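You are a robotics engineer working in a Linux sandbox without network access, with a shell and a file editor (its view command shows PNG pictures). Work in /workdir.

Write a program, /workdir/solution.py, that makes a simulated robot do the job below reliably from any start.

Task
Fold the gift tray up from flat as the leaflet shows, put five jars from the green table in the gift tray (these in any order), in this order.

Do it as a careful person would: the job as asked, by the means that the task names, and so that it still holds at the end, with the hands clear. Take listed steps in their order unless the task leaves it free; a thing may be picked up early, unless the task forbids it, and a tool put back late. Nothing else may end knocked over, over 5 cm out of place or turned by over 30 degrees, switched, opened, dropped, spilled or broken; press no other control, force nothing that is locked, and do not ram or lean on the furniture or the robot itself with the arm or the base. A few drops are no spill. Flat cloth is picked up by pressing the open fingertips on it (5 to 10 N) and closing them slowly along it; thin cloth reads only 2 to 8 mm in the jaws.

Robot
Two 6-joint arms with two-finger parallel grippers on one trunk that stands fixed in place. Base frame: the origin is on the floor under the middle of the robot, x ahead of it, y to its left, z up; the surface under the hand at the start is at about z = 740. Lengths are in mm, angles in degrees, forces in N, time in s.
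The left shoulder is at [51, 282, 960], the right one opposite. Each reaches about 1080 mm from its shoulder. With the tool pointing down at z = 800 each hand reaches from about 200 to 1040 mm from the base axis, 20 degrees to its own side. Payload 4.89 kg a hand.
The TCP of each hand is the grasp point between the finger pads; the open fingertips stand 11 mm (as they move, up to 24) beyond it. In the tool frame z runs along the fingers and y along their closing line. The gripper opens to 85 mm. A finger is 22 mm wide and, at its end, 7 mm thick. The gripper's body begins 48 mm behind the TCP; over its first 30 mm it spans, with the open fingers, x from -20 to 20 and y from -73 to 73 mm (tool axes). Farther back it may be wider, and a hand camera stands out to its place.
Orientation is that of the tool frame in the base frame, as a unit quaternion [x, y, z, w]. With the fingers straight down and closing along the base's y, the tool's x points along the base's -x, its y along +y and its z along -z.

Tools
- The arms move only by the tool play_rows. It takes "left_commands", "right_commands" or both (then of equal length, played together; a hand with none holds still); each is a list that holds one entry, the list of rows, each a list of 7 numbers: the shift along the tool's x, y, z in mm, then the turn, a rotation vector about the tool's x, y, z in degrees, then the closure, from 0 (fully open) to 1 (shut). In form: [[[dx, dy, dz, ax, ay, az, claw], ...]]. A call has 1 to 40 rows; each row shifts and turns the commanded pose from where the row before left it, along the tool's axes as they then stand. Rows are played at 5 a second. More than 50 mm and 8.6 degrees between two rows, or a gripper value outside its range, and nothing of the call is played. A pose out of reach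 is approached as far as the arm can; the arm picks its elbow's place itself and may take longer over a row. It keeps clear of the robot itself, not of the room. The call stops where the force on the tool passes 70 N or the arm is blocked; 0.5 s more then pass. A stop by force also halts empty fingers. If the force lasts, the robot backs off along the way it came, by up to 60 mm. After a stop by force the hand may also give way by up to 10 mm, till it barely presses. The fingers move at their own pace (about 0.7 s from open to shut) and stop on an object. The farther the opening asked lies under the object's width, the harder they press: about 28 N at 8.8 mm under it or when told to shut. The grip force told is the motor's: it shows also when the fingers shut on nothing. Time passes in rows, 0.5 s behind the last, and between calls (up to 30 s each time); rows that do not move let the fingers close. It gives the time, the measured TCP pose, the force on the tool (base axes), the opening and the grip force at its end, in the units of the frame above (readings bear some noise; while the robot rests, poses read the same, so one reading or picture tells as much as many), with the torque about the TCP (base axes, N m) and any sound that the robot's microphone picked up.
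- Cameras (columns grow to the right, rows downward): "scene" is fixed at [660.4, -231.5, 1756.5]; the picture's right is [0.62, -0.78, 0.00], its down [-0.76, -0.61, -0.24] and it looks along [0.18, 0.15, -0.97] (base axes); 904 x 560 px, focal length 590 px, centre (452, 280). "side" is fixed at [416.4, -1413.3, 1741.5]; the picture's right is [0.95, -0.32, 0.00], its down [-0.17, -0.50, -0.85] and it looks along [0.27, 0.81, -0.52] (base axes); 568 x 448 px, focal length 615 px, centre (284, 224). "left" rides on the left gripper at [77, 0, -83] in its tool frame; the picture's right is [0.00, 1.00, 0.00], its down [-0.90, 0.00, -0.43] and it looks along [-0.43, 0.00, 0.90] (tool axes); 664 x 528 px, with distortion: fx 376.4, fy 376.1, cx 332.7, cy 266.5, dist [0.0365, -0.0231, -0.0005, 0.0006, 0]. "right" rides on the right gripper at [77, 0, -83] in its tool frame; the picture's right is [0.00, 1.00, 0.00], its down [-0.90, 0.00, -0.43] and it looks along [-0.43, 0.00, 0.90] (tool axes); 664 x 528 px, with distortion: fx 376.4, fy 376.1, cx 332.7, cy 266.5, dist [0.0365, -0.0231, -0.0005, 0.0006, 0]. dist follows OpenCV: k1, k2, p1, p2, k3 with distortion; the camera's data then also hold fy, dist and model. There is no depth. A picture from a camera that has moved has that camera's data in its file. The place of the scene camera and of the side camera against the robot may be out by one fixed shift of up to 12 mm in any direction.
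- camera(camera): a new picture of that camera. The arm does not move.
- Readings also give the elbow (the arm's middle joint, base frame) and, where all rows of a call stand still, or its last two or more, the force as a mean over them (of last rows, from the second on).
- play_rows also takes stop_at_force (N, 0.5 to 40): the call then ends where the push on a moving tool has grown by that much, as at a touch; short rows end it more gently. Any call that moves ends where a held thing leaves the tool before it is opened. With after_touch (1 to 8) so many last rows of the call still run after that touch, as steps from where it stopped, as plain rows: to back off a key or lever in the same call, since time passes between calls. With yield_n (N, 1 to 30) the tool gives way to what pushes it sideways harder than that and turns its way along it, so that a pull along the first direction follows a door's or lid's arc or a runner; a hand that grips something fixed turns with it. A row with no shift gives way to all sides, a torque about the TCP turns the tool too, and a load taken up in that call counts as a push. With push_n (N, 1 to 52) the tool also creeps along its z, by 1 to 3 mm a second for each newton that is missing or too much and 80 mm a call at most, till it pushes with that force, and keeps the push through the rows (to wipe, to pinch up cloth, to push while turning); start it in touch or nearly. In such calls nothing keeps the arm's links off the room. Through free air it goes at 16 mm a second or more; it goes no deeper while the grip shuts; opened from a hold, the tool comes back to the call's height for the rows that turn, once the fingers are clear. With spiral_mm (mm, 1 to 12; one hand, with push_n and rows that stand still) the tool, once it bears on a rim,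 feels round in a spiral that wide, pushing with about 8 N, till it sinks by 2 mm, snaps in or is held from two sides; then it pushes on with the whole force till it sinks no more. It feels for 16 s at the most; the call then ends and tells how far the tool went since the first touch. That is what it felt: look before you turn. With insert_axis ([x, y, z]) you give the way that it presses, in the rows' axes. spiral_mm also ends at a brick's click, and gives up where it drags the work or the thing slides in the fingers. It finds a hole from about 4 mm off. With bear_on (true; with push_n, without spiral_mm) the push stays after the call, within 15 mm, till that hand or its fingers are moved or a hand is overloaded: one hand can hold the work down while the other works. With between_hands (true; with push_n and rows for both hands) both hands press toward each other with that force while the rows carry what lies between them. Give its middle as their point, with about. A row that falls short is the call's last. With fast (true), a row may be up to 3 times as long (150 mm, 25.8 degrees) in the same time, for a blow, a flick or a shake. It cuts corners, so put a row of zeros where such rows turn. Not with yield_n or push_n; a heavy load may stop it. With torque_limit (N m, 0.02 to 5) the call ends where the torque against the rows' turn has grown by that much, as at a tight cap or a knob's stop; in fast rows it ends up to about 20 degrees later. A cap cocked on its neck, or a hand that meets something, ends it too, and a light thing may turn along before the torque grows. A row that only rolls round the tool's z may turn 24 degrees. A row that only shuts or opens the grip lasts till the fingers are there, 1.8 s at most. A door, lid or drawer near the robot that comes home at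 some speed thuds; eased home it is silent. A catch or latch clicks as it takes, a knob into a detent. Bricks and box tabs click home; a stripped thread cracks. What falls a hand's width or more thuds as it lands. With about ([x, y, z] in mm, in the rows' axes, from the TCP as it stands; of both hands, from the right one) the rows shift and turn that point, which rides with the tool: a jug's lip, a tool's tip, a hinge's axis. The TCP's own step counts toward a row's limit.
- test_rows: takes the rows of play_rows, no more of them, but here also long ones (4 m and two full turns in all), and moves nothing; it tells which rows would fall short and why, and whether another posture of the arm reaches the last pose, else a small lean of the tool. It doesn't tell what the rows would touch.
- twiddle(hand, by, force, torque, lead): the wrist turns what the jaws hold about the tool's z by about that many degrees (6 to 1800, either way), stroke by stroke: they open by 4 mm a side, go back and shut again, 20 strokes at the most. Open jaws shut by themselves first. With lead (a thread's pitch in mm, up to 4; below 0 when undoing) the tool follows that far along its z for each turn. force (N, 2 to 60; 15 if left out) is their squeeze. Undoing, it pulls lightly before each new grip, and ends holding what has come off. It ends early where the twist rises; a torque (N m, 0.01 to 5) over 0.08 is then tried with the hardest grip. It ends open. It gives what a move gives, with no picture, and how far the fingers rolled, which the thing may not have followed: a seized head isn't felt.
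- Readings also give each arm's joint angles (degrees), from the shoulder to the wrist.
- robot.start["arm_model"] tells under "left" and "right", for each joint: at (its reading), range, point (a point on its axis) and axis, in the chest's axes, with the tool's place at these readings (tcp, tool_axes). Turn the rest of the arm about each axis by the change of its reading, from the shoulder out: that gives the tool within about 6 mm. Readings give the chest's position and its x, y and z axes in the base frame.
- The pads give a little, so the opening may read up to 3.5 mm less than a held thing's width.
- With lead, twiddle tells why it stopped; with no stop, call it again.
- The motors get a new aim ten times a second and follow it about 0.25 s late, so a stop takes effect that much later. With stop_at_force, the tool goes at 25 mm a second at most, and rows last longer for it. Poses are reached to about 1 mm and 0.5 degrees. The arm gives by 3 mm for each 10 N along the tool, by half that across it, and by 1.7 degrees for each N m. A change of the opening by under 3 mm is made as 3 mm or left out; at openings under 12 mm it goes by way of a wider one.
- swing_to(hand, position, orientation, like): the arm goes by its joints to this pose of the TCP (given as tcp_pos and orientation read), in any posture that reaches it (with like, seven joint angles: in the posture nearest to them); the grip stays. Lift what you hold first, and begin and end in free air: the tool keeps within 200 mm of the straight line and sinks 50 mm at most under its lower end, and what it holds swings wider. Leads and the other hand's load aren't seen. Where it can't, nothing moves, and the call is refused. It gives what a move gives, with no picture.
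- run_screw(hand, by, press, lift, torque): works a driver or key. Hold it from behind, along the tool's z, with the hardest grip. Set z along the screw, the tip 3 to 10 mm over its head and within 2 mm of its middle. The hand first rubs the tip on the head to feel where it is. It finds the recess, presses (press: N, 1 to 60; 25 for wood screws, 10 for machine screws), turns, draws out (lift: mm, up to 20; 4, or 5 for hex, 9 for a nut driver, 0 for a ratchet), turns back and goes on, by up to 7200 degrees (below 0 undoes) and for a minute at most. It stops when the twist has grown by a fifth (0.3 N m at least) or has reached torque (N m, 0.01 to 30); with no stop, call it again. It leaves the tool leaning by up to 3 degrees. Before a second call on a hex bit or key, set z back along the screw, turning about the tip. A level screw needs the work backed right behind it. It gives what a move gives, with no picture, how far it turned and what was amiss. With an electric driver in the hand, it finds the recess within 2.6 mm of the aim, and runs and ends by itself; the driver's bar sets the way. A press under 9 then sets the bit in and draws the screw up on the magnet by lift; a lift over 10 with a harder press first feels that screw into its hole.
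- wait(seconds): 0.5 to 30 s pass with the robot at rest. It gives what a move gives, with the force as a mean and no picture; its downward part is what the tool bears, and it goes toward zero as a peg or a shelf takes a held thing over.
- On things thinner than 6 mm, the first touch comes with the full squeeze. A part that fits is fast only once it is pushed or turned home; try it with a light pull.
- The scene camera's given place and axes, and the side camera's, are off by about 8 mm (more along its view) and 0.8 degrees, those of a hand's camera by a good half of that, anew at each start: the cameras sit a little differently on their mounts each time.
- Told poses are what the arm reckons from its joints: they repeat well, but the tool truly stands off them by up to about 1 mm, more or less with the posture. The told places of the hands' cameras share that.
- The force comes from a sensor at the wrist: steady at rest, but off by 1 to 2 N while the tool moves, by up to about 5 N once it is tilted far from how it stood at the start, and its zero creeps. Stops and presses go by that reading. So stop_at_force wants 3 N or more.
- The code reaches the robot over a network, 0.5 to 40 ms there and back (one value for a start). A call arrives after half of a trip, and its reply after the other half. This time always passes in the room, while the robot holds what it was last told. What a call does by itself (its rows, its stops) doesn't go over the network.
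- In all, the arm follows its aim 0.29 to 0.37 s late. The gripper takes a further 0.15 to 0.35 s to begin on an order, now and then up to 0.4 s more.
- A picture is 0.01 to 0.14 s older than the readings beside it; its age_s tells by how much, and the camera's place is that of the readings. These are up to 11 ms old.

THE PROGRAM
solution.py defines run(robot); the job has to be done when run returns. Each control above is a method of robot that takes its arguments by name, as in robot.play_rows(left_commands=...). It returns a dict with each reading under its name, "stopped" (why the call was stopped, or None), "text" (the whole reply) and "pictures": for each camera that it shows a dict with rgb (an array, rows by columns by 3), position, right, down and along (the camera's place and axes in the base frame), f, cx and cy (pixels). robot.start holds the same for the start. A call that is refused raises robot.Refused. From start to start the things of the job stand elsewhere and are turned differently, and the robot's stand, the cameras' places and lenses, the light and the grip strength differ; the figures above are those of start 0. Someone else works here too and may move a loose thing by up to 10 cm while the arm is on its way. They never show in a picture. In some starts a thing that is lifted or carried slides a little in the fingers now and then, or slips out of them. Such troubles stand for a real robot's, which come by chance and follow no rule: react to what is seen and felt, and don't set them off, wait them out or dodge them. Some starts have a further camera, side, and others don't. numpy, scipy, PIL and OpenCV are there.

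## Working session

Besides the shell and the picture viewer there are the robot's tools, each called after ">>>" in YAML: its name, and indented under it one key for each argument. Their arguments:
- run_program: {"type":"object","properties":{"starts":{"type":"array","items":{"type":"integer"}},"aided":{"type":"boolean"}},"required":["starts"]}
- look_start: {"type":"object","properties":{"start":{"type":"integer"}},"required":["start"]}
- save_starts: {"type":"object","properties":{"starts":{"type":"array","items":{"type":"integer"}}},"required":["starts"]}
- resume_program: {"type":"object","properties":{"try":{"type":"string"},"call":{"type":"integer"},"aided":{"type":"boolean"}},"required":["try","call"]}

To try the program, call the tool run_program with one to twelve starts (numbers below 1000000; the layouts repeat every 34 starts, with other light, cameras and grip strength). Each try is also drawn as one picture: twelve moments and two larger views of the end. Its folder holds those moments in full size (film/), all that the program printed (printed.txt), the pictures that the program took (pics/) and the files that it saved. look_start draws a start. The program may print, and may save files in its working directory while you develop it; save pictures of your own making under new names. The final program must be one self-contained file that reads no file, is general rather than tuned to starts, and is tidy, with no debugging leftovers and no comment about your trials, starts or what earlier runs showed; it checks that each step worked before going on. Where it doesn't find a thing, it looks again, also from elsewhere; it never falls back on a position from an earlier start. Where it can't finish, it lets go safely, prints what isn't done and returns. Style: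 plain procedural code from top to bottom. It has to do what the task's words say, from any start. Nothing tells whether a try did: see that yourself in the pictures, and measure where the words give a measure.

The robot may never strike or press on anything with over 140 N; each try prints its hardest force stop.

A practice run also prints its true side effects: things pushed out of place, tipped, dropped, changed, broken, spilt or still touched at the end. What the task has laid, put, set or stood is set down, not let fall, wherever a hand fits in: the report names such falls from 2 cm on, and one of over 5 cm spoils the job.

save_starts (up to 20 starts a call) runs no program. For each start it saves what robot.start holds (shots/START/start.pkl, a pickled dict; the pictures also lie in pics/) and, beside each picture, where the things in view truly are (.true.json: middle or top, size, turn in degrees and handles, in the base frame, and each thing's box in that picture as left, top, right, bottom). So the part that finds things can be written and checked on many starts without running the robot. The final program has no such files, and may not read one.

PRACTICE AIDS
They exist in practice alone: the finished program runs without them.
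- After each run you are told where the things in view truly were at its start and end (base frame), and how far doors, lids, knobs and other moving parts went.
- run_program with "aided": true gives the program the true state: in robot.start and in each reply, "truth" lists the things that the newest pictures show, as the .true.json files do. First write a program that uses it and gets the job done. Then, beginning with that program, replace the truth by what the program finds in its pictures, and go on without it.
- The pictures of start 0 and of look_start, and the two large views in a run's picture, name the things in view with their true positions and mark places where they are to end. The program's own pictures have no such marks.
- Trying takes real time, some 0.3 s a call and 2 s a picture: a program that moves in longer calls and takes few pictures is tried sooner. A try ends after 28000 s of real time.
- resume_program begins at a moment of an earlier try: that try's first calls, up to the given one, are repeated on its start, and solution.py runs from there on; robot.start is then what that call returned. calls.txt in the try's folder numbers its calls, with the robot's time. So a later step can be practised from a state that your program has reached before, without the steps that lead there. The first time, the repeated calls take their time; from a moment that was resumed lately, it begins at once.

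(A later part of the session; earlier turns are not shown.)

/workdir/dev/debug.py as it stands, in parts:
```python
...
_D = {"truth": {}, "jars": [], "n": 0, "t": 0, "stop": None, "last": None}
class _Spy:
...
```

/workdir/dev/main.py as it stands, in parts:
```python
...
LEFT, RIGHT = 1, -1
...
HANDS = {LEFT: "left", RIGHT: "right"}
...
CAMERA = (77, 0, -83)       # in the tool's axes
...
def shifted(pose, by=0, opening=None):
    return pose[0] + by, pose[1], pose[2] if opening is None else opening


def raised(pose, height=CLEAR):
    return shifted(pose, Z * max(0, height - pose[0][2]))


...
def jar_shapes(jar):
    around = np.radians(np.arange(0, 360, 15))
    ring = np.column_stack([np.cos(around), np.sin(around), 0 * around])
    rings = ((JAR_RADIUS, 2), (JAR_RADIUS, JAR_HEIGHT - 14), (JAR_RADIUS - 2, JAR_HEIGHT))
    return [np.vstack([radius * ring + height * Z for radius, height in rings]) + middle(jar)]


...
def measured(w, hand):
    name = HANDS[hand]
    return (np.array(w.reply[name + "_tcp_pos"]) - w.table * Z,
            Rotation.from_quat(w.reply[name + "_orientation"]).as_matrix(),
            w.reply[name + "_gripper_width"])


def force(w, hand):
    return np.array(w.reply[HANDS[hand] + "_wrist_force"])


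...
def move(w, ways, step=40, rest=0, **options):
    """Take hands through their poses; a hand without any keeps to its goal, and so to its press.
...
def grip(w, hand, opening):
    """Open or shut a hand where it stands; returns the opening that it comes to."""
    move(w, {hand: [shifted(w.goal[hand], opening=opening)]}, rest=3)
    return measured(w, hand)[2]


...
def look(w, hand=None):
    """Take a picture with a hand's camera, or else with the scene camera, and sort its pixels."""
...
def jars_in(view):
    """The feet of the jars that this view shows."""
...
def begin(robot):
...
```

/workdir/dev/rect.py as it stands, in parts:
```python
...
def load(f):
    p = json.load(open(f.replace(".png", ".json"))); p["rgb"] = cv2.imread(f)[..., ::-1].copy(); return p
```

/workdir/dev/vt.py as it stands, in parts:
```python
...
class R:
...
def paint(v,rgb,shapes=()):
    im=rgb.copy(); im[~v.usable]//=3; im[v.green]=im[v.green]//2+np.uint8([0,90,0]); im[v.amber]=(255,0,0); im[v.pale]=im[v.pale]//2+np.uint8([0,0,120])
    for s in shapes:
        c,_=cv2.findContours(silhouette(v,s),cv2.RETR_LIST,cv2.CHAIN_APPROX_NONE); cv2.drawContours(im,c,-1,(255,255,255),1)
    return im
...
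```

```bash
cd /workdir && cat dev/debug.py && cat mk && ls runs && cat runs/018_start0/printed.txt && ls runs/018_start0/pics
```

```text
# ======================= DEV ONLY =======================
import time as _time
np.set_printoptions(precision=1, suppress=True, linewidth=220)
_D = {"truth": {}, "jars": [], "n": 0, "t": 0, "stop": None, "last": None}


class _Spy:
    def __init__(s, r): s.r = r; s.start = r.start; s.Refused = r.Refused; s.note(r.start)
    def note(s, rep):
        t = rep.get("truth")
        if "time_s" in rep: _D["t"] = rep["time_s"]
        if rep.get("stopped") and "push" not in rep["stopped"][:90] and "touch" not in rep["stopped"][:90]: print("   !", _D["n"], rep["stopped"][:110])
        if rep.get("heard"): print("   heard", _D["n"], rep["heard"])
        if "short" in rep.get("text", "")[:400]: print("   short", _D["n"], rep["text"][:300])
        if t:
            if isinstance(t, dict): t = t.get("things", t)
            _D["jars"] = [np.array(x["centre"]) for x in t if x["name"] == "jar"]
            for x in t: _D["truth"][x["name"]] = x
        return rep
    def __getattr__(s, n):
        f = getattr(s.r, n)
        def g(**k):
            _D["n"] += 1
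            return s.note(f(**k))
        return g


def _ang():
    return " ".join(f"{''.join(q[0] for q in n.split()[2:])}={x['now']:.0f}" for n, x in sorted(_D["truth"].items()) if "now" in x and abs(x["now"]) > 1)


def _wrap(name, after=None):
    f = globals()[name]
    def g(w, *a, **k):
        n0 = _D["n"]
        r = f(w, *a, **k)
        print(f"[{n0}-{_D['n']} {_D['t']:.0f}s] {name}", after(w, a, r) if after else "")
        return r
    globals()[name] = g


def _tray(w, a, r):
    g = _D["truth"].get("gift tray"); f = r[1]
    s = f"{f['x']:.0f},{f['y']:.0f},{f['yaw']:.1f} " + ",".join(f"{v:.0f}" for k, v in f.items() if isinstance(k, tuple) and v not in (0, 90))
    if g: s += f" err {f['x'] - g['centre'][0]:.1f},{f['y'] - g['centre'][1]:.1f},{(f['yaw'] - g['yaw']) % 180 - 90:.1f}"
    return s


_wrap("see_tray", _tray)
_wrap("find_edge", lambda w, a, r: f"{w.edge['x']:.0f} {w.edge['yaw']:.1f}")
_wrap("calibrate", lambda w, a, r: w.camera_error)
_wrap("survey", lambda w, a, r: " ".join(f"{j[0]:.0f},{j[1]:.0f}" for j in w.jars))
_wrap("drag", lambda w, a, r: f"table {w.table:.1f}")
_wrap("slide", lambda w, a, r: r)
_wrap("take_jar", lambda w, a, r: f"{r} {w.goal[r or 1][0]} w={measured(w, r or 1)[2]}")
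_wrap("carry_jar", lambda w, a, r: f"{r} {a[1]}")
_wrap("release_jar", lambda w, a, r: f"{r:.1f}")
for _n in ("raise_wall", "fold_ears", "raise_end", "lock_end"): _wrap(_n, lambda w, a, r: _ang())
_run = run


def run(robot):
    _run(_Spy(robot))
    print("END", _ang())
#!/bin/bash
cd /workdir
if [ -z "$1" ]; then cp dev/main.py solution.py; elif [ "$1" = d ]; then cat dev/main.py dev/debug.py > solution.py; else cat dev/main.py dev/debug.py dev/$1.py > solution.py; fi
python3 -m py_compile solution.py
003_start14
004_start14
005_start14
006_start14
007_start14
008_start14
009_start14
010_start14
011_start14
012_start14
013_start14
014_start14
015_start14
016_start14
017_start14
018_start0
[0-3 5s] find_edge 613 0.0
[3-7 10s] see_tray 796,-84,-8.4  err -3.1,-1.7,-0.4
[7-11 13s] survey 776,239 903,214 811,-390 934,-354 986,234
[11-26 40s] take_jar 1 [903.2 213.7  48. ] w=42.9
   ! 29 stopped in row 7 (left hand): the force on the tool changed by as much as was asked; the commanded pose now li
[28-31 50s] release_jar 107.1
[26-31 50s] carry_jar True [823.1 300.    0. ]
[31-44 68s] survey 840,313 811,-390 936,-352 986,234
[44-46 72s] see_tray 796,-84,-8.4  err -3.4,-2.0,-0.4
   ! 48 stopped in row 9 (right hand): the force on the tool changed by as much as was asked; the commanded pose now l
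[46-52 92s] drag table 740.8
[52-55 97s] see_tray 674,-4,-3.3  err -5.1,-0.8,-0.3
   ! 57 stopped in row 10 (right hand): the force on the tool changed by as much as was asked; the commanded pose now 
[55-61 110s] drag table 742.1
[61-64 116s] see_tray 663,-1,-1.2  err -4.9,-1.2,-0.2
[64-71 135s] calibrate {1: array([-3.4, -2.6,  6.6])}
[71-78 153s] calibrate {1: array([-3.4, -2.6,  6.6]), -1: array([-5. ,  1.6, 13.1])}
[78-80 155s] see_tray 668,0,-1.2  err 0.3,0.3,-0.2
   ! 82 stopped in row 10 (right hand): the force on the tool changed by as much as was asked; the commanded pose now 
[80-86 168s] drag table 740.6
[86-89 174s] see_tray 661,1,-0.6  err 1.4,0.6,0.4
   ! 92 stopped in row 19 (left hand): the force on the tool changed by as much as was asked; the commanded pose now l
   ! 100 stopped in row 5 (left hand): the held thing left the tool; the commanded pose is now the measured one
[78-103 215s] raise_wall bw=84 lbe=-13 rbe=-13
[103-116 234s] survey 842,311 813,-387 932,-352 986,234
[116-118 238s] see_tray 665,-0,0.8 78,-12,-13 err 1.1,0.8,-0.2
[118-125 266s] slide True
[125-127 270s] see_tray 659,2,-0.1 83,-12,-12 err 1.4,-0.4,-0.1
   ! 130 stopped in row 19 (left hand): the force on the tool changed by as much as was asked; the commanded pose now l
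   ! 138 stopped in row 5 (left hand): the held thing left the tool; the commanded pose is now the measured one
[125-141 312s] raise_wall bw=79 fw=84 lbe=-13 lfe=-11 rbe=-13 rfe=-11
[141-143 314s] see_tray 663,1,1.0 80,-12,-12,77,-12,-12 err 0.3,0.4,-0.0
[143-149 333s] slide True
[149-151 337s] see_tray 739,0,0.0 81,-10,-10,78,-11,-12 err 2.2,0.0,0.0
   ! 154 stopped in row 19 (left hand): the force on the tool changed by as much as was asked; the commanded pose now l
   ! 163 stopped in row 5 (left hand): the held thing left the tool; the commanded pose is now the measured one
[165-168 391s] see_tray 739,-0,-0.1 74,-10,77,-11 err 1.1,-0.1,-0.1
[141-168 391s] fold_ears bw=76 fw=76 lbe=-13 lfe=-11 rbe=81 rfe=82
[168-170 394s] see_tray 739,-0,-0.1 74,-10,76,-11 err 1.2,-0.1,-0.1
   ! 172 stopped in row 19 (right hand): the force on the tool changed by as much as was asked; the commanded pose now 
   ! 181 stopped in row 5 (right hand): the held thing left the tool; the commanded pose is now the measured one
[183-186 446s] see_tray 739,0,-0.1 74,76 err 2.3,0.3,-0.1
[168-186 446s] fold_ears bw=76 fw=75 lbe=82 lfe=83 rbe=81 rfe=82
[186-188 448s] see_tray 739,0,-0.1 74,76 err 2.3,0.2,-0.1
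[188-194 466s] slide True
[194-196 470s] see_tray 660,0,0.4 85,76 err 1.9,0.3,0.4
   ! 199 stopped in row 18 (left hand): the force on the tool changed by as much as was asked; the commanded pose now l
   ! 206 stopped in row 5 (left hand): the held thing left the tool; the commanded pose is now the measured one
[208-211 514s] see_tray 660,1,0.5 45,80,76 err 2.2,1.1,0.5
[186-211 514s] raise_end bw=76 fw=82 lbe=81 lfe=83 rbe=81 rfe=82 riw=1 row=45 rwt=1
[211-213 516s] see_tray 660,1,0.6 44,80,77 err 2.4,1.3,0.6
   ! 215 stopped in row 18 (right hand): the force on the tool changed by as much as was asked; the commanded pose now 
   ! 222 stopped in row 5 (right hand): the held thing left the tool; the commanded pose is now the measured one
[224-227 557s] see_tray 661,2,0.2 45,46,83,76 err 1.6,0.6,0.2
[211-227 557s] raise_end bw=76 fw=81 lbe=82 lfe=83 liw=1 low=92 lwt=1 rbe=81 rfe=82 riw=1 row=45 rwt=1
[227-229 559s] see_tray 661,2,0.3 46,45,84,76 err 1.9,1.0,0.3
   ! 231 stopped in row 19 (right hand): the force on the tool changed by as much as was asked; the commanded pose now 
   ! 244 stopped in row 5 (right hand): the held thing left the tool; the commanded pose is now the measured one
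[246-249 609s] see_tray 661,3,0.3 42,79,86 err 2.3,1.4,0.3
[227-249 609s] lock_end bw=86 fw=86 lbe=90 lfe=90 liw=100 low=90 lwt=79 rbe=83 rfe=83 riw=1 row=43 rwt=1
[249-251 611s] see_tray 660,3,0.5 42,80,86 err 1.4,1.3,0.5
   ! 254 stopped in row 19 (left hand): the force on the tool changed by as much as was asked; the commanded pose now l
   ! 258 stopped in row 6 (right hand): the held thing left the tool; the commanded pose is now the measured one
   ! 268 stopped in row 5 (left hand): the held thing left the tool; the commanded pose is now the measured one
[270-273 664s] see_tray 660,2,0.3 81,84 err 0.6,1.4,0.3
[249-273 664s] lock_end bw=86 fw=86 lbe=90 lfe=90 liw=99 low=90 lwt=80 rbe=90 rfe=90 riw=100 row=90 rwt=79
[273-275 666s] see_tray 659,2,0.3 83,83 err -0.3,1.4,0.3
   heard 278 click, click
[275-281 684s] slide True
[281-283 688s] see_tray 739,0,-0.1 89,85 err 0.5,1.2,-0.1
[283-285 690s] see_tray 739,0,-0.1 89,85 err 0.5,1.4,-0.1
[285-298 710s] survey 842,312 991,224 812,-388 932,-351
[298-303 719s] take_jar -1 [ 811.  -385.4   48. ] w=43.2
   ! 306 stopped in row 18 (right hand): the force on the tool changed by as much as was asked; the commanded pose now 
[305-308 733s] release_jar 51.5
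[303-308 733s] carry_jar True [775.6  63.3   0. ]
[308-310 736s] see_tray 739,0,-0.1 89,86 err 1.3,1.2,-0.1
[310-323 755s] survey 842,312 933,-351 986,234
[323-330 769s] take_jar 1 [841.7 309.2  48. ] w=42.9
   ! 333 stopped in row 18 (left hand): the force on the tool changed by as much as was asked; the commanded pose now l
[332-335 783s] release_jar 52.4
[330-335 783s] carry_jar True [776.2 -62.8   0. ]
[335-337 785s] see_tray 739,-0,-0.3 88,86 err 1.0,0.8,-0.3
[337-350 805s] survey 932,-352 986,233
[350-356 816s] take_jar -1 [ 930.7 -349.7   48. ] w=42.9
   ! 359 stopped in row 18 (right hand): the force on the tool changed by as much as was asked; the commanded pose now 
[358-361 830s] release_jar 51.6
[356-361 830s] carry_jar True [739.   -0.2   0. ]
[361-363 833s] see_tray 739,0,-0.3 89,86 err 0.7,1.1,-0.3
[363-376 852s] survey 986,234
[376-383 866s] take_jar 1 [990.4 223.3  48. ] w=42.9
   ! 386 stopped in row 18 (left hand): the force on the tool changed by as much as was asked; the commanded pose now l
[385-388 880s] release_jar 51.0
[383-388 880s] carry_jar True [702.   63.3   0. ]
[388-390 882s] see_tray 738,-0,-0.3 90,85 err 0.2,0.6,-0.3
[390-403 902s] survey 
Not done: only 4 of the 5 jars are in the tray (no further jar was found).
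END bw=87 fw=90 lbe=90 lfe=90 liw=99 low=90 lwt=80 rbe=90 rfe=90 riw=99 row=90 rwt=80
000_left.json
000_left.png
000_right.json
000_right.png
000_scene.json
000_scene.png
000_side.json
000_side.png
004_right.json
004_right.png
006_right.json
006_right.png
008_right.json
008_right.png
011_left.json
011_left.png
012_right.json
012_right.png
013_scene.json
013_scene.png
017_left.json
017_left.png
026_left.json
026_left.png
028_left.json
028_left.png
041_left.json
041_left.png
042_right.json
042_right.png
043_scene.json
043_scene.png
045_left.json
045_left.png
048_left.json
048_left.png
052_right.json
052_right.png
054_right.json
054_right.png
057_right.json
057_right.png
069_right.json
069_right.png
081_right.json
081_right.png
085_left.json
085_left.png
088_left.json
088_left.png
090_left.json
090_left.png
094_right.json
094_right.png
097_right.json
097_right.png
099_right.json
099_right.png
102_right.json
102_right.png
113_right.json
113_right.png
133_left.json
133_left.png
134_right.json
134_right.png
135_scene.json
135_scene.png
137_left.json
137_left.png
139_left.json
139_left.png
143_right.json
143_right.png
145_right.json
145_right.png
147_right.json
147_right.png
158_right.json
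158_right.png
177_right.json
177_right.png
186_right.json
186_right.png
205_right.json
205_right.png
207_right.json
207_right.png
226_right.json
226_right.png
228_right.json
228_right.png
237_right.json
237_right.png
253_right.json
253_right.png
255_right.json
255_right.png
271_right.json
271_right.png
273_right.json
273_right.png
294_right.json
294_right.png
296_right.json
296_right.png
320_right.json
320_right.png
322_right.json
322_right.png
331_right.json
331_right.png
333_right.json
333_right.png
335_left.json
335_left.png
336_right.json
336_right.png
337_scene.json
337_scene.png
339_left.json
339_left.png
341_left.json
341_left.png
344_right.json
344_right.png
346_right.json
346_right.png
348_right.json
348_right.png
359_right.json
359_right.png
361_left.json
361_left.png
362_right.json
362_right.png
363_scene.json
363_scene.png
365_left.json
365_left.png
367_left.json
367_left.png
370_right.json
370_right.png
372_right.json
372_right.png
376_left.json
376_left.png
387_left.json
387_left.png
389_left.json
389_left.png
390_right.json
390_right.png
391_scene.json
391_scene.png
393_left.json
393_left.png
395_left.json
395_left.png
398_right.json
398_right.png
400_right.json
400_right.png
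403_right.json
403_right.png
414_right.json
414_right.png
416_left.json
416_left.png
417_right.json
417_right.png
418_scene.json
418_scene.png
420_left.json
420_left.png
422_left.json
422_left.png
425_right.json
425_right.png
427_right.json
427_right.png
431_left.json
431_left.png
442_left.json
442_left.png
444_left.json
444_left.png
445_right.json
445_right.png
446_scene.json
446_scene.png
448_left.json
448_left.png
450_left.json
450_left.png
453_right.json
453_right.png
455_right.json
455_right.png
```

```bash
cd /workdir && sed -n 285,560p dev/main.py
```

```text
    pixels = np.dstack(np.indices(view.size)[::-1])
    view.rays = np.dstack([(pixels - view.centre) / view.focal, np.ones(view.size)]) @ view.axes
    view.usable = (np.abs(pixels - view.centre) < view.centre - 8).all(axis=2)
    if hand:
        pose = measured(w, hand)
        view.eye += pose[1] @ w.camera_error.get(hand, np.zeros(3))
        view.usable &= ~grown(silhouette(view, finger_shapes(pose)), 4)
    view.spots = ground(view)
    view.usable &= distance(view.spots, view.eye) < 1000
    if w.edge:
        view.usable &= (view.spots - middle(w.edge)) @ turn(Z, w.edge["yaw"]) @ X > 8

    # Colours count as differences from the table's green, which takes out the light's tint.
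    shade = np.log(cv2.GaussianBlur(rgb.astype(np.float32), (0, 0), 0.8) + 8)
    red, blue = shade[..., 0] - shade[..., 1], shade[..., 2] - shade[..., 1]
    table = view.usable & (red < 0.05) & (red + blue < -0.28)
    if table.any():
        red, blue = red - np.median(red[table]), blue - np.median(blue[table])
    view.green = view.usable & (red < 0.12) & (red + blue < 0.3)
    view.amber = view.usable & ~view.green & (blue < -0.75)
    view.pale = view.usable & ~view.green & (blue > 0.2)
    rest = view.usable & ~view.green & ~view.amber
    view.tray_like = cv2.GaussianBlur(view.usable - 2.0 * view.green - 0.6 * view.pale, (0, 0), 1.2)
    view.jar_like = cv2.GaussianBlur(1.0 * view.amber - view.green - 0.2 * rest, (0, 0), 1.2)
    return view


def match(view, likeness, shapes):
    mask = silhouette(view, shapes)
    return cv2.mean(likeness, mask)[0] * cv2.countNonZero(mask)


def fitted(view, likeness, shapes_of, thing, steps):
    """The thing with the values named in steps adjusted so that its silhouette matches best."""
    def changed(by):
        return {**thing, **{key: thing[key] + step * count for (key, step), count in zip(steps.items(), by)}}

    best = np.zeros(len(steps))
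    for size in (4, 1.5, -1):
        simplex = best + size * np.eye(len(steps) + 1, len(steps), -1)
        best = minimize(lambda by: by @ by / 4 - match(view, likeness, shapes_of(changed(by))), best,
                        method="Nelder-Mead",
                        options={"initial_simplex": simplex, "xatol": 0.1, "fatol": 2, "maxfev": 500}).x
    return changed(best)


def tray_fits(view, tray):
    """Whether the tray is well in view at this place, with card inside its outline and table outside."""
    inside = silhouette(view, tray_shapes(tray)) > 0
    rim = inside & grown(~inside, 10) & view.usable
    ring = grown(inside, 10) & ~inside & view.usable
    return ((inside & view.usable).sum() > 0.4 * inside.sum() and ring.sum() > 2000
            and view.green[rim].mean() < 0.15 and view.green[ring].mean() > 0.75)


def tray_in(view, tray):
    """The tray as this view shows it, sought from its last place and then all over; or None."""
    steps = {"x": 2, "y": 2, "yaw": 0.6} if view.calibrated else {"x": 2, "y": 2, "z": 2, "yaw": 0.6}
    steps.update({key: 2 for key, angle in tray.items() if isinstance(key, tuple) and angle not in (FLAT, SQUARE)})
    found = fitted(view, view.tray_like, tray_shapes, tray, steps)
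    if not tray_fits(view, found):
        guesses = [{**tray, "x": tray["x"] + x, "y": tray["y"] + y, "yaw": yaw} for x, y, yaw in
                   itertools.product(range(-150, 151, 50), range(-200, 201, 50), range(-80, 81, 20))]
        guess = max(guesses, key=lambda guess: match(view, view.tray_like, tray_shapes(guess)))
        guess = fitted(view, view.tray_like, tray_shapes, guess, {"x": 8, "y": 8, "yaw": 3})
        found = fitted(view, view.tray_like, tray_shapes, guess, steps)
    return found if tray_fits(view, found) else None


def jars_in(view):
    """The feet of the jars that this view shows."""
    jars = []
    amber = view.amber.astype(np.uint8)
    spots = ground(view, 0.75 * JAR_HEIGHT)
    scale = (spots - view.eye) @ view.axes[2] / view.focal[0]
    for _ in range(4 * JARS):
        depth = cv2.distanceTransform(amber, cv2.DIST_L2, 3) * scale * (distance(spots, view.eye) < 900)
        row, column = np.unravel_index(depth.argmax(), view.size)
        if depth[row, column] < JAR_RADIUS / 2:
            break
        guess = {"x": spots[row, column, 0], "y": spots[row, column, 1], "z": 0}
        jar = fitted(view, view.jar_like, jar_shapes, guess, {"x": 2, "y": 2})
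        inside = silhouette(view, jar_shapes(jar)) > 0
        if amber[inside].sum() > 0.45 * inside.sum() and view.green[inside].mean() < 0.15:
            jars.append(middle(jar))
        amber[inside | (distance(spots, middle(guess)) < JAR_RADIUS / 2)] = 0
    return jars


def edge_in(view):
    """The near edge of the green table, as its place ahead of the robot and its slant; or None."""
    spots = view.spots[~grown(~view.green, 2)]
    strips = [(y, spots[np.abs(spots[:, 1] - y) < 5, 0]) for y in range(-240, 241, 10)]
    front = np.array([(y, np.partition(xs, 10)[10] - 3) for y, xs in strips if len(xs) > 200])
    if len(front) < 20:
        return None
    lines = [np.polyfit(*front[[i, j]].T, 1) for i, j in itertools.combinations(range(0, len(front), 3), 2)]
    near = max((np.abs(np.polyval(line, front[:, 0]) - front[:, 1]) < 2 for line in lines), key=np.sum)
    slope, x = np.polyfit(*front[near].T, 1)
    if near.sum() < 15 or x < view.spots[0, view.size[1] // 2, 0] + 15:
        return None
    return {"x": x, "y": 0, "z": 0, "yaw": -np.degrees(np.arctan(slope))}


# ---------------------------------------------------------------- finding things

def look_down(w, hand, at, back=70, height=380, lean=0, spin=0):
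    """Look at a place on the table from a camera that stands back from it."""
    park(w, -hand)
    axes = tool(spin, lean)
    position = at + turn(Z, spin) @ (-back, 0, height) - axes @ CAMERA
    position[0] = min(position[0], 760)     # farther out, the arm does not reach so high
    travel(w, {hand: (position, axes, OPEN)})
    return look(w, hand)


def find_edge(w):
    for hand, x in ((RIGHT, 640), (LEFT, 640), (RIGHT, 540)):
        w.edge = edge_in(look_down(w, hand, x * X, back=0, height=360, lean=-12))
        if w.edge:
            return
    raise Trouble("the table's edge was not found")


def see_tray(w, hand=RIGHT):
    """Bring the tray's place up to date; returns the view and the tray as fitted to it."""
    for hand in (hand, hand, -hand, None, hand, -hand):
        if hand:
            view = look_down(w, hand, middle(w.tray))
        else:
            park(w, LEFT, RIGHT)
            view = look(w)
        found = tray_in(view, w.tray)
        if found:
            moved = distance(middle(found), middle(w.tray))
            w.tray.update(x=found["x"], y=found["y"], yaw=found["yaw"])
            if hand and moved < 40:
                return view, found
    raise Trouble("the tray was not found")


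def calibrate(w, hand):
    """Find how a camera sits off its told place: seen from both sides, the blank shifts by twice that."""
    spins = (0, -160 * hand, 0)
    for _ in range(TRIES):
        seen = [tray_in(look_down(w, hand, middle(w.tray), spin=spin), w.tray) for spin in spins]
        if all(seen) and distance(middle(seen[0]), middle(seen[2])) < 2:
            shift = middle(seen[1]) - middle(seen[0])
            error = np.linalg.lstsq(tool(spins[0]) - tool(spins[1]), shift, rcond=1e-6)[0]
            w.camera_error[hand] = error + Z * np.mean([tray["z"] for tray in seen])
            return
        see_tray(w, hand)
    raise Trouble("the blank could not be seen from both sides")


def in_tray(w, point):
    a, b, _ = (point - middle(w.tray)) @ turn(Z, w.tray["yaw"])
    return abs(a) < WALL_CREASE and abs(b) < END_CREASE


def survey(w, wanted):
    """Find the jars on the table, from more places while fewer than wanted show."""
    jars = []

    def add(view):
        jars.extend([jar for jar in jars_in(view)
                     if not in_tray(w, jar) and all(distance(jar, other) > 40 for other in jars)])

    park(w, LEFT, RIGHT)
    w.overview = {hand: look(w, hand) for hand in HANDS}
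    for view in w.overview.values():
        add(view)
    if len(jars) < wanted:
        add(look(w))
    for hand, y in itertools.product(HANDS, (130, 480)):
        if len(jars) < wanted:
            add(look_down(w, hand, np.array([700., hand * y, 0]), height=400, lean=5))
    w.jars = jars


# ---------------------------------------------------------------- jars

def arm_to(hand, point):
    """The heading from an arm's base to a point, and the lean that the tool needs to reach it."""
    x, y, _ = point - (60, 420 * hand, 0)
    return np.degrees(np.arctan2(y, x)), np.clip((np.hypot(x, y) - 860) / 5, 0, 42)


def jar_grip(w, hand, jar):
    """The pose for taking a jar, with the fingers turned away from other jars and the leaflet."""
    view = w.overview[hand]
    tall = view.spots[grown(~grown(~view.pale, 3), 3)]
    obstacles = [(other, JAR_RADIUS) for other in w.jars if distance(other, jar) > JAR_RADIUS]
    obstacles += [(spot, 10) for spot in tall[distance(tall, jar) < 120][::5]]
    heading, lean = arm_to(hand, jar)

    def merit(swing):
        across = turn(Z, heading + swing) @ Y
        room = [distance(spot, jar + across * np.clip((spot - jar) @ across, -50, 50)) - radius
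                for spot, radius in obstacles]
        return min([45] + room) - abs(swing) * (0.05 + lean / 100)

    swing = max(range(-75, 76, 15) if lean < 3 else range(-30, 31, 10), key=merit)
    return jar + GRIP_HEIGHT * Z, tool(heading + swing, min(lean / np.cos(np.radians(swing)), 42)), OPEN


def drawn_in(w, pose):
    """The pose brought in from beside the leaflet, to where a hand can cross the table."""
    return shifted(pose, -X * max(0, pose[0][0] - w.edge["x"] - 230))


def take_jar(w, jar):
    """Grip the jar that stands about there; returns the hand, or None if that failed."""
    hand = LEFT if jar[1] > 0 else RIGHT
    park(w, -hand)
    for _ in range(TRIES):
        pose = jar_grip(w, hand, jar)
        hover = shifted(pose, -105 * pose[1] @ Z)
        if distance(w.goal[hand][0], hover[0]) > 150:
            travel(w, {hand: drawn_in(w, hover)})
        travel(w, {hand: hover})
        seen = sorted(jars_in(look(w, hand)), key=lambda other: distance(other, jar))
        seen = [other for other in seen if not in_tray(w, other)]
        if not seen:
            break
        w.jars = seen + [other for other in w.jars if distance(other, jar) > 1
                         and all(distance(other, new) > 35 for new in seen)]
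        moved, jar = distance(seen[0], jar), seen[0]
        if moved > 15:
            continue
        pose = jar + GRIP_HEIGHT * Z, pose[1], 70
        move(w, {hand: [shifted(pose, -50 * pose[1] @ Z)]}, step=20, rest=1)
        if not feel(w, {hand: pose}) and 35 < grip(w, hand, SHUT) < 48:
            w.carrier = hand
            return hand
        grip(w, hand, 70)
        move(w, {hand: [hover]}, step=20)
    travel(w, {hand: drawn_in(w, raised(w.goal[hand]))})
    return None


def release_jar(w):
    """Lower the jar till it stands, and open; returns the height at which the hand let go."""
    hand = w.carrier
    feel(w, {hand: shifted(w.goal[hand], Z * (GRIP_HEIGHT - 12 - w.goal[hand][0][2]))})
    height = w.goal[hand][0][2]
    w.carrier = None
    grip(w, hand, 2 * JAR_RADIUS + 10)
    move(w, {hand: [shifted(w.goal[hand], -70 * w.goal[hand][1] @ Z)]}, step=15)
    return height


def carry_jar(w, hand, place, heading=None):
    """Take the gripped jar to place and stand it there; False if it slipped out on the way."""
    lifted = shifted(w.goal[hand], (WALL_HEIGHT + 25) * Z)
    closing = lifted[1] @ Y
    swing = 0 if heading is None else heading - np.degrees(np.arctan2(-closing[0], closing[1]))
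    above = np.array([*place[:2], lifted[0][2]]), turn(Z, swing) @ lifted[1], SHUT
    if (move(w, {hand: [lifted]}, step=15) and move(w, {hand: [drawn_in(w, lifted), above]}, step=25, rest=2)
            and measured(w, hand)[2] > 30):
        release_jar(w)
        return True
    w.carrier = None
    grip(w, hand, OPEN)
    travel(w, {hand: drawn_in(w, raised(w.goal[hand]))})
    return False


def room_around(point, trays):
    """How far a point is from the unfolded blank, and the hands at its ends, in any of these places."""
    outline = np.array([(a * side, b * end) for a, b in ((130, 115), (112, 187), (71, 232))
                        for side in (-1, 1) for end in (-1, 1)], np.float32)
    return min(-cv2.pointPolygonTest(cv2.convexHull(outline),
                                     ((point - middle(tray)) @ turn(Z, tray["yaw"]))[:2].tolist(), True)
               for tray in trays)
```

```bash
cd /workdir && ls runs/018_start0 runs/018_start0/film && head -60 runs/018_start0/calls.txt && cat dev/mont.py
```

```text
runs/018_start0:
calls.txt
film
film.png
pics
printed.txt
solution.py

runs/018_start0/film:
00_0s.png
01_32s.png
02_79s.png
03_120s.png
04_174s.png
05_262s.png
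06_375s.png
07_583s.png
08_683s.png
09_740s.png
10_837s.png
11_904s.png
1 2.5 s play_rows
2 5.3 s play_rows
3 5.4 s camera
4 7.3 s play_rows
5 7.4 s camera
6 9.8 s play_rows
7 9.8 s camera
8 13.1 s play_rows
9 13.2 s camera
10 13.3 s camera
11 13.6 s camera
12 17.2 s play_rows
13 18.8 s play_rows
14 18.9 s camera
15 20.6 s play_rows
16 23.4 s play_rows
17 25.8 s play_rows
18 28.1 s play_rows
19 29.9 s play_rows
20 31.6 s play_rows
21 31.6 s camera
22 34.0 s play_rows
23 34.1 s camera
24 35.8 s play_rows
25 38.4 s play_rows
26 40.5 s play_rows
27 42.3 s play_rows
28 44.8 s play_rows
29 46.6 s play_rows
30 48.1 s play_rows
31 49.7 s play_rows
32 52.8 s play_rows
33 52.8 s camera
34 52.9 s camera
35 53.2 s camera
36 56.2 s play_rows
37 56.2 s camera
38 59.6 s play_rows
39 59.7 s camera
40 62.3 s play_rows
41 64.9 s play_rows
42 64.9 s camera
43 68.3 s play_rows
44 68.3 s camera
45 72.0 s play_rows
46 72.0 s camera
47 76.2 s play_rows
48 78.7 s play_rows
49 79.9 s play_rows
50 88.0 s play_rows
51 89.4 s play_rows
52 91.5 s play_rows
53 94.5 s play_rows
54 97.1 s play_rows
55 97.2 s camera
56 100.8 s play_rows
57 103.3 s play_rows
58 104.6 s play_rows
59 107.0 s play_rows
60 108.5 s play_rows
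import sys
from PIL import Image, ImageDraw
# mont.py out cols width files...  (file may end in :l,t,r,b)
out, cols, w = sys.argv[1], int(sys.argv[2]), int(sys.argv[3])
ims = []
for f in sys.argv[4:]:
    crop = None
    if ':' in f: f, c = f.split(':'); crop = tuple(map(int, c.split(',')))
    im = Image.open(f).convert('RGB')
    if crop: im = im.crop(crop)
    im = im.resize((w, round(im.height * w / im.width)), Image.LANCZOS)
    ImageDraw.Draw(im).text((3, 3), f.split('/')[-1], fill=(255, 255, 0)); ims.append(im)
h = max(i.height for i in ims); rows = (len(ims) + cols - 1) // cols
W = Image.new('RGB', (cols * w, rows * h))
for i, im in enumerate(ims): W.paste(im, (i % cols * w, i // cols * h))
W.save(out)
```

```bash
cd /workdir && P=runs/018_start0/pics && python3 dev/mont.py v/a.png 3 520 $P/011_left.png $P/013_scene.png $P/017_left.png $P/026_left.png $P/028_left.png $P/041_left.png
```

```text
(no output)
```

View /workdir/v/a.png

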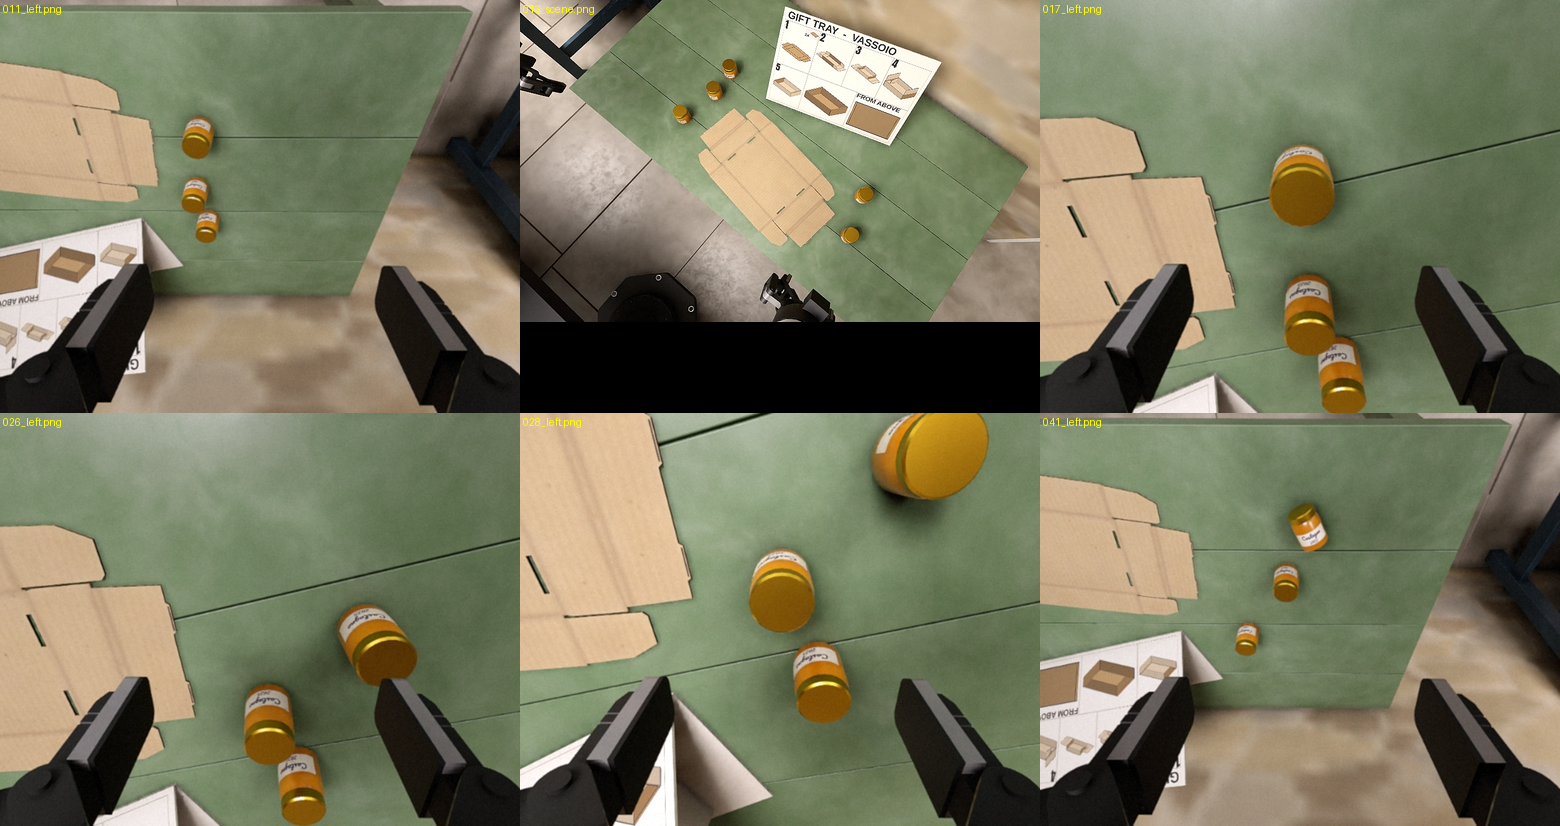

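```bash
cd /workdir && cat dev/vt.py && cat runs/018_start0/pics/026_left.json && python3 -c "
import json;d=json.load(open('shots/0/pics/000_scene.true.json'))
print(json.dumps(d)[:3500])"; nproc; free -g
```

```text
import sys,time; sys.path.insert(0,'dev')
from stats import truth, pickle
from main import *
np.set_printoptions(precision=1, suppress=True, linewidth=200)
class R:
    def __init__(s,st): s.start=st
    def camera(s,camera): return s.start
def flat(x,y,yaw):
    t={"x":x,"y":y,"z":0,"yaw":yaw}
    for s in (-1,1):
        t["wall",s]=0; t["end",s]=0
        for e in (-1,1): t["ear",s,e]=0
    return t
def paint(v,rgb,shapes=()):
    im=rgb.copy(); im[~v.usable]//=3; im[v.green]=im[v.green]//2+np.uint8([0,90,0]); im[v.amber]=(255,0,0); im[v.pale]=im[v.pale]//2+np.uint8([0,0,120])
    for s in shapes:
        c,_=cv2.findContours(silhouette(v,s),cv2.RETR_LIST,cv2.CHAIN_APPROX_NONE); cv2.drawContours(im,c,-1,(255,255,255),1)
    return im
if __name__=="__main__":
  ims=[]
  for i in map(int,sys.argv[2:]) if sys.argv[2:] else range(34):
    st=pickle.load(open(f"shots/{i}/start.pkl","rb")); g,jars=truth(i)
    w=SimpleNamespace(robot=R(st),reply=st,table=740,edge=None,camera_error={1:np.zeros(3),-1:np.zeros(3)})
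    h={"s":None,"l":1,"r":-1}[sys.argv[1]]
    t0=time.time(); v=look(w,h); t=tray_in(v,flat(780,0,0)); t1=time.time(); J=jars_in(v)
    e=None if t is None else np.array([t["x"]-g["centre"][0],t["y"]-g["centre"][1],t["yaw"]-(g["yaw"]%180-90)])
    print(i,e,len(J),[int(distance(jars,j).min()) for j in J],"%.1f %.1f"%(t1-t0,time.time()-t1))
    ims.append(cv2.resize(paint(v,st["pictures"][HANDS.get(h,"scene")]["rgb"],([tray_shapes(t)] if t else [])+[jar_shapes(dict(x=j[0],y=j[1],z=0)) for j in J]),(330,250) if len(sys.argv)==2 else (664,500),interpolation=cv2.INTER_AREA))
  n=6 if len(sys.argv)==2 else 3
  ims+=[ims[0]*0]*(-len(ims)%n)
  cv2.imwrite("v/a.png",np.vstack([np.hstack(ims[k:k+n]) for k in range(0,len(ims),n)])[...,::-1])
{"position": [704.8, 256.2, 977.4], "right": [0.2486, 0.9686, 0.0005], "down": [0.8727, -0.2242, 0.4338], "along": [0.4202, -0.1074, -0.9011], "f": 376.4, "cx": 332.7, "cy": 266.5, "fy": 376.1, "dist": [0.0365, -0.0231, -0.0005, 0.0006, 0], "model": "radial", "age_s": 0.019}{"time_s": 0.0, "things": [{"name": "gift tray", "centre": [799.0, -82.0, 741.0], "size": [236.0, 153.0, 3.0], "yaw": 82.0, "tilt": 0, "foot_top_z": [740.0, 743.0], "box": [350, 229, 505, 383]}, {"name": "jar", "centre": [902.0, 212.0, 769.0], "size": [44.0, 44.0, 58.0], "yaw": -91.0, "tilt": 0, "foot_top_z": [740.0, 798.0], "box": [324, 141, 353, 175]}, {"name": "gift tray inside", "top": [795.0, -82.0, 743.0], "size": [192.0, 126.0], "yaw": 82.0}, {"name": "jar", "centre": [990.0, 223.0, 769.0], "size": [44.0, 44.0, 58.0], "yaw": -79.0, "tilt": 0, "foot_top_z": [740.0, 798.0], "box": [352, 102, 379, 138]}, {"name": "jar", "centre": [930.0, -351.0, 769.0], "size": [44.0, 44.0, 58.0], "yaw": -53.0, "tilt": 0, "foot_top_z": [740.0, 798.0], "box": [581, 325, 615, 355]}, {"name":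 "jar", "centre": [778.0, 236.0, 769.0], "size": [44.0, 44.0, 58.0], "yaw": -83.0, "tilt": 0, "foot_top_z": [740.0, 798.0], "box": [265, 182, 298, 216]}, {"name": "jar", "centre": [810.0, -387.0, 769.0], "size": [44.0, 44.0, 58.0], "yaw": -70.0, "tilt": 0, "foot_top_z": [740.0, 798.0], "box": [557, 396, 590, 424]}, {"name": "gift tray left back ear", "centre": [677.0, -215.0, 741.0], "handles": [[677.0, -246.0, 741.0]], "moves": "turns", "axis": [-0.99, 0.14, 0.0], "pivot": [680.0, -181.0, 741.0], "now": 0.0, "shut_open": [90.0, 0.0], "box": [417, 383, 455, 425]}, {"name": "gift tray left inner wall", "centre": [770.0, -284.0, 741.0], "handles": [[767.0, -302.0, 741.0]], "moves": "turns", "axis": [-0.99, 0.14, 0.0], "pivot": [774.0, -258.0, 741.0], "now": 0.0, "shut_open": [90.0, 0.0], "box": [504, 350, 547, 382]}, {"name": "gift tray left wall top", "centre": [774.0, -255.0, 741.0], "moves": "turns", "axis": [-0.99, 0.14, 0.0], "pivot": [775.0, -252.0, 741.0], "now": 0.0, "shut_open": [90.0, 0.0], "box": [499, 347, 528, 372]}, {"name": "gift tray left outer wall", "centre": [778.0, -226.0, 741.0], "moves": "turns", "axis": [-0.99, 0.14, 0.0], "pivot": [782.0, -199.0, 741.0], "now": 0.0, "shut_open": [90.0, 0.0], "box": [451, 323, 527, 390]}, {"name": "gift tray left front ear", "centre": [879.0, -245.0, 741.0], "handles": [[870.0, -274.0, 741.0]], "moves": "turns", "axis": [-0.99, 0.14, 0.0], "pivot": [885.0, -211.0, 741.0], "now": 0.0, "shut_open": [90.0, 0.0], "box": [505, 303, 547, 350]}, {"name": "gift tray right back ear", "centre": [720.0, 80.0, 741.0], "handles": [[729.0, 109.0, 741.0]], "moves": "turns", "axis": [0.99, -0.14, 0.0], "pivot": [713.0, 46.0, 741.0], "now": 0.0, "shut_open": [90.0, 0.0], "box": [310, 259, 350, 304]}, {"name": "gift tray back wall", "centre":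 [697.0, -67.0, 741.0], "moves": "turns", "axis": [0.14, 0.99, 0.0], "pivot": [724.0, -71.0, 741.0], "now": 0.0, "shut_open": [90.0, 0.0], "box": [328, 285, 439, 404]}, {"name": "gift tray front wall", "centre": [901.0, -97.0, 741.0], "moves": "turns", "axis": [-0.14, -0.99, 0.0], "pivot": [875.0, -93.0, 741.0], "now": 0.0, "shut_open": [90.0, 0.0], "box": [416, 211, 525, 322]}, {"name": "gift tray right inner wall", "centre": [829.0, 120.0, 741.0], "handles": [[831.0, 138.0, 741.0]], "moves": "turns", "axis": [0.99, -0.14, 0.0], "pivot": [825.0, 94.0, 741.0], "now": 0.0, "shut_open": [90.0, 0.0], "box": [313, 189, 392, 258]}]}
2
               total        used        free      shared  buff/cache   available
Mem:               3           0           3           0           0           3
Swap:              0           0           0
```

```bash
cd /workdir && cat runs/017_start14/printed.txt | cut -c1-260 | tail -50; cat dev/e6.py | head -80
```

```text
(array([645.,  -1., 740.]), 1.0)
hold l tip=[ 0.3 53.1  3.9] d=[ 0.7 -0.5 10.8] F=[-5.2 -2.3 27.1] | bw=86 lbe=84 lfe=84 low=0 rbe=90 rfe=90 riw=47 row=90 rwt=98 
now r tip=[  -3.6 -104.5   22.6] d=[-0.1  0.2  0.3] F=[1.2 1.4 1.3] | bw=86 lbe=84 lfe=84 low=0 rbe=90 rfe=90 riw=47 row=90 rwt=98 
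30.8
(88, 20, 34) [-1.   1.3  2.4] 34.0 0.7 bw=86 lbe=84 lfe=84 low=0 rbe=90 rfe=90 riw=48 row=89 rwt=98 []
(88, 12, 34) [-0.2  1.2  2.4] 34.0 0.7 bw=86 lbe=84 lfe=84 low=0 rbe=90 rfe=90 riw=53 row=89 rwt=98 []
(92, 8, 30) [0.9 1.6 2.2] 30.0 0.9 bw=86 lbe=84 lfe=84 low=0 rbe=90 rfe=90 riw=59 row=89 rwt=98 []
(96, 7, 26) [-1.2  5.7  2.7] 26.8 3.3 bw=86 lbe=84 lfe=84 low=0 rbe=90 rfe=90 riw=62 row=89 rwt=98 []
(100, 7, 21) [-0.6  6.3  2.8] 22.8 7.3 bw=86 lbe=84 lfe=84 low=0 rbe=90 rfe=90 riw=78 row=89 rwt=86 []
(104, 7, 17) [-1.7  6.4  3.9] 18.4 6.3 bw=86 lbe=84 lfe=84 low=0 rbe=90 rfe=90 riw=92 row=89 rwt=78 []
  STOP: stopped in row 7 (right hand): the held thing left the tool; the comma
(108, 7, 13) [-0.4  3.2  2.2] 13.1 0.0 bw=87 lbe=84 lfe=84 low=0 rbe=90 rfe=90 riw=99 row=90 rwt=80 ['heard']
(114.5, 7, 0) [ 0.6 -0.4 -0. ] 9.1 34.8 bw=88 lbe=84 lfe=84 low=0 rbe=90 rfe=90 riw=99 row=90 rwt=81 []
(114.5, 7, 0) [ 1.5 -0.1 -0.1] 9.1 34.2 bw=88 lbe=84 lfe=84 low=0 rbe=90 rfe=90 riw=99 row=90 rwt=81 []
time_s: 310.8
left_tcp_pos: [644.9, 62.5, 766.9]
left_orientation: [-0.689, 0.69, -0.155, -0.156]
left_wrist_force: [-0.6, -2.7, 1.2]
left_mean force: [-0.75, -2.91, 1.29]
left_wrist_torque: [0.23, -0.01, -0.07]
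left_gripper_width: 49.2
left_finger_force: 1.1
left_joint angles: [11.3, 40.8, 0.0, 100
rolled bw=88 fw=88 lbe=84 lfe=84 low=0 lwt=0 riw=98 row=90 rwt=82

def run(robot):
    init(robot); print(true_tray()); s = -1; h = "right"
    R = tool(0, 0, 0)
    def at(d, z, w):
        return (*tip(P(0, s * (d + w / 2), z), R, (0, 0, ext(w))), claw(w))
    p, Q = S["cmd"]["left"]; S["claw"]["left"] = claw(50)
    move(left=[(p - 12 * Z, Q)], mm=4, rest=2); st("hold", "left")
    st("now", h); print(S["last"]["right_gripper_width"])
    for way in ([(88, 20, 34)], [(88, 12, 34)], [(92, 8, 30)], [(96, 7, 26)], [(100, 7, 21)], [(104, 7, 17)], [(108, 7, 13)], [(114.5, 7, 0)], [(114.5, 7, 0)]):
        r = move(**{h: [at(*w) for w in way]}, mm=5, rest=6); print(way[-1], force(h), r[h + "_gripper_width"], r[h + "_finger_force"], angles(), [k for k in r if "sound" in k or "hear" in k])
    print(r["text"][:300]); cam(h)
    move(**{h: [at(100, 7, 30)]}, rest=5)
    move(**{h: [at(100, 130, 30)]}, mm=15); print("rolled", angles()); cam(h)
```

```bash
cd /workdir && sed -n 226,250p runs/018_start0/calls.txt && cat > dev/e7.py <<'EOF'


def _fine():
    return " ".join(f"{''.join(q[0] for q in n.split()[2:])}={x['now']:.1f}" for n, x in sorted(_D["truth"].items()) if "now" in x and abs(x["now"]) > 1)


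def run(robot):
    w = begin(_Spy(robot))
    w.table = 740.6
    w.aim = {hand: measured(w, hand) for hand in HANDS}
    w.aim[LEFT] = shifted(w.aim[LEFT], opening=0); w.aim[RIGHT] = shifted(w.aim[RIGHT], opening=50)
    w.goal = dict(w.aim)
    print(measured(w, LEFT)[0], measured(w, LEFT)[2], force(w, LEFT), force(w, RIGHT), _fine())
    for k in range(5):
        move(w, {LEFT: [shifted(w.goal[LEFT], -1.5 * Z)]}, rest=4)
        print(k, measured(w, LEFT)[0], measured(w, LEFT)[2], force(w, LEFT), _fine())
    grip(w, LEFT, 30)
    print("open", _fine())
    move(w, {LEFT: [raised(w.goal[LEFT])]}, step=15)
    print("up", _fine())
    print(w.reply["truth"] if "truth" in w.reply else "")
EOF
./mk e7
```

```text
226 556.8 s play_rows
227 556.8 s camera
228 558.8 s play_rows
229 558.8 s camera
230 563.2 s play_rows
231 567.5 s play_rows
232 569.3 s play_rows
233 572.4 s play_rows
234 581.6 s play_rows
235 583.5 s play_rows
236 584.9 s play_rows
237 586.4 s play_rows
238 587.8 s play_rows
239 589.2 s play_rows
240 591.3 s play_rows
241 593.1 s play_rows
242 595.8 s play_rows
243 598.1 s play_rows
244 599.5 s play_rows
245 600.3 s play_rows
246 602.0 s play_rows
247 605.2 s play_rows
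248 609.1 s play_rows
249 609.1 s camera
250 611.0 s play_rows
```

```bash
cd /workdir && cat > dev/pic.py <<'EOF'
import sys, json; sys.path.insert(0,'dev')
from vt import *
from PIL import Image
def load(path, table=740, edge=None):
    d=json.load(open(path[:-4]+".json")); d["rgb"]=np.array(Image.open(path).convert("RGB"))
    name=path[:-4].split("_")[-1]; h={"left":1,"right":-1}.get(name)
    rep={"pictures":{name:d}}
    if h:
        r,dn,al=(np.array(d[k]) for k in ("right","down","along"))
        x=-0.9*dn-0.433*al; z=-0.433*dn+0.9*al; A=np.column_stack([x/np.linalg.norm(x),r,z/np.linalg.norm(z)])
        rep.update({name+"_tcp_pos":np.array(d["position"])-A@CAMERA,name+"_orientation":Rotation.from_matrix(A).as_quat(),name+"_gripper_width":85})
    w=SimpleNamespace(robot=R(rep),reply=rep,table=table,edge=edge,camera_error={})
    return look(w,h),d["rgb"]
if __name__=="__main__":
    ims=[]
    for p in sys.argv[1:]:
        v,rgb=load(p); J=jars_in(v); print(p,J)
        ims.append(cv2.resize(paint(v,rgb,[jar_shapes(j if isinstance(j,dict) else dict(x=j[0],y=j[1],z=0)) for j in J]),(520,414)))
    ims+=[ims[0]*0]*(-len(ims)%3)
    cv2.imwrite("v/a.png",np.vstack([np.hstack(ims[k:k+3]) for k in range(0,len(ims),3)])[...,::-1])
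EOF
P=runs/018_start0/pics; python3 dev/pic.py $P/026_left.png $P/041_left.png $P/045_left.png $P/017_left.png $P/028_left.png $P/043_scene.png
```

```text
runs/018_start0/pics/026_left.png [array([905.6, 212.9,   0. ]), array([1030.5,  220.8,    0. ])]
runs/018_start0/pics/041_left.png [array([840.3, 313.3,   0. ])]
runs/018_start0/pics/045_left.png [array([843.9, 316.2,   0. ]), array([995.9, 227.5,   0. ])]
runs/018_start0/pics/017_left.png [array([779.5, 237.8,   0. ]), array([905.9, 212.6,   0. ]), array([1032. ,  220.2,    0. ])]
runs/018_start0/pics/028_left.png [array([840.2, 316.9,   0. ]), array([903.2, 213.7,   0. ]), array([994.1, 225.9,   0. ])]
runs/018_start0/pics/043_scene.png [array([ 804. , -372.6,    0. ]), array([ 922.5, -336.3,    0. ]), array([838.6, 322.6,   0. ]), array([986.2, 233.9,   0. ])]
```

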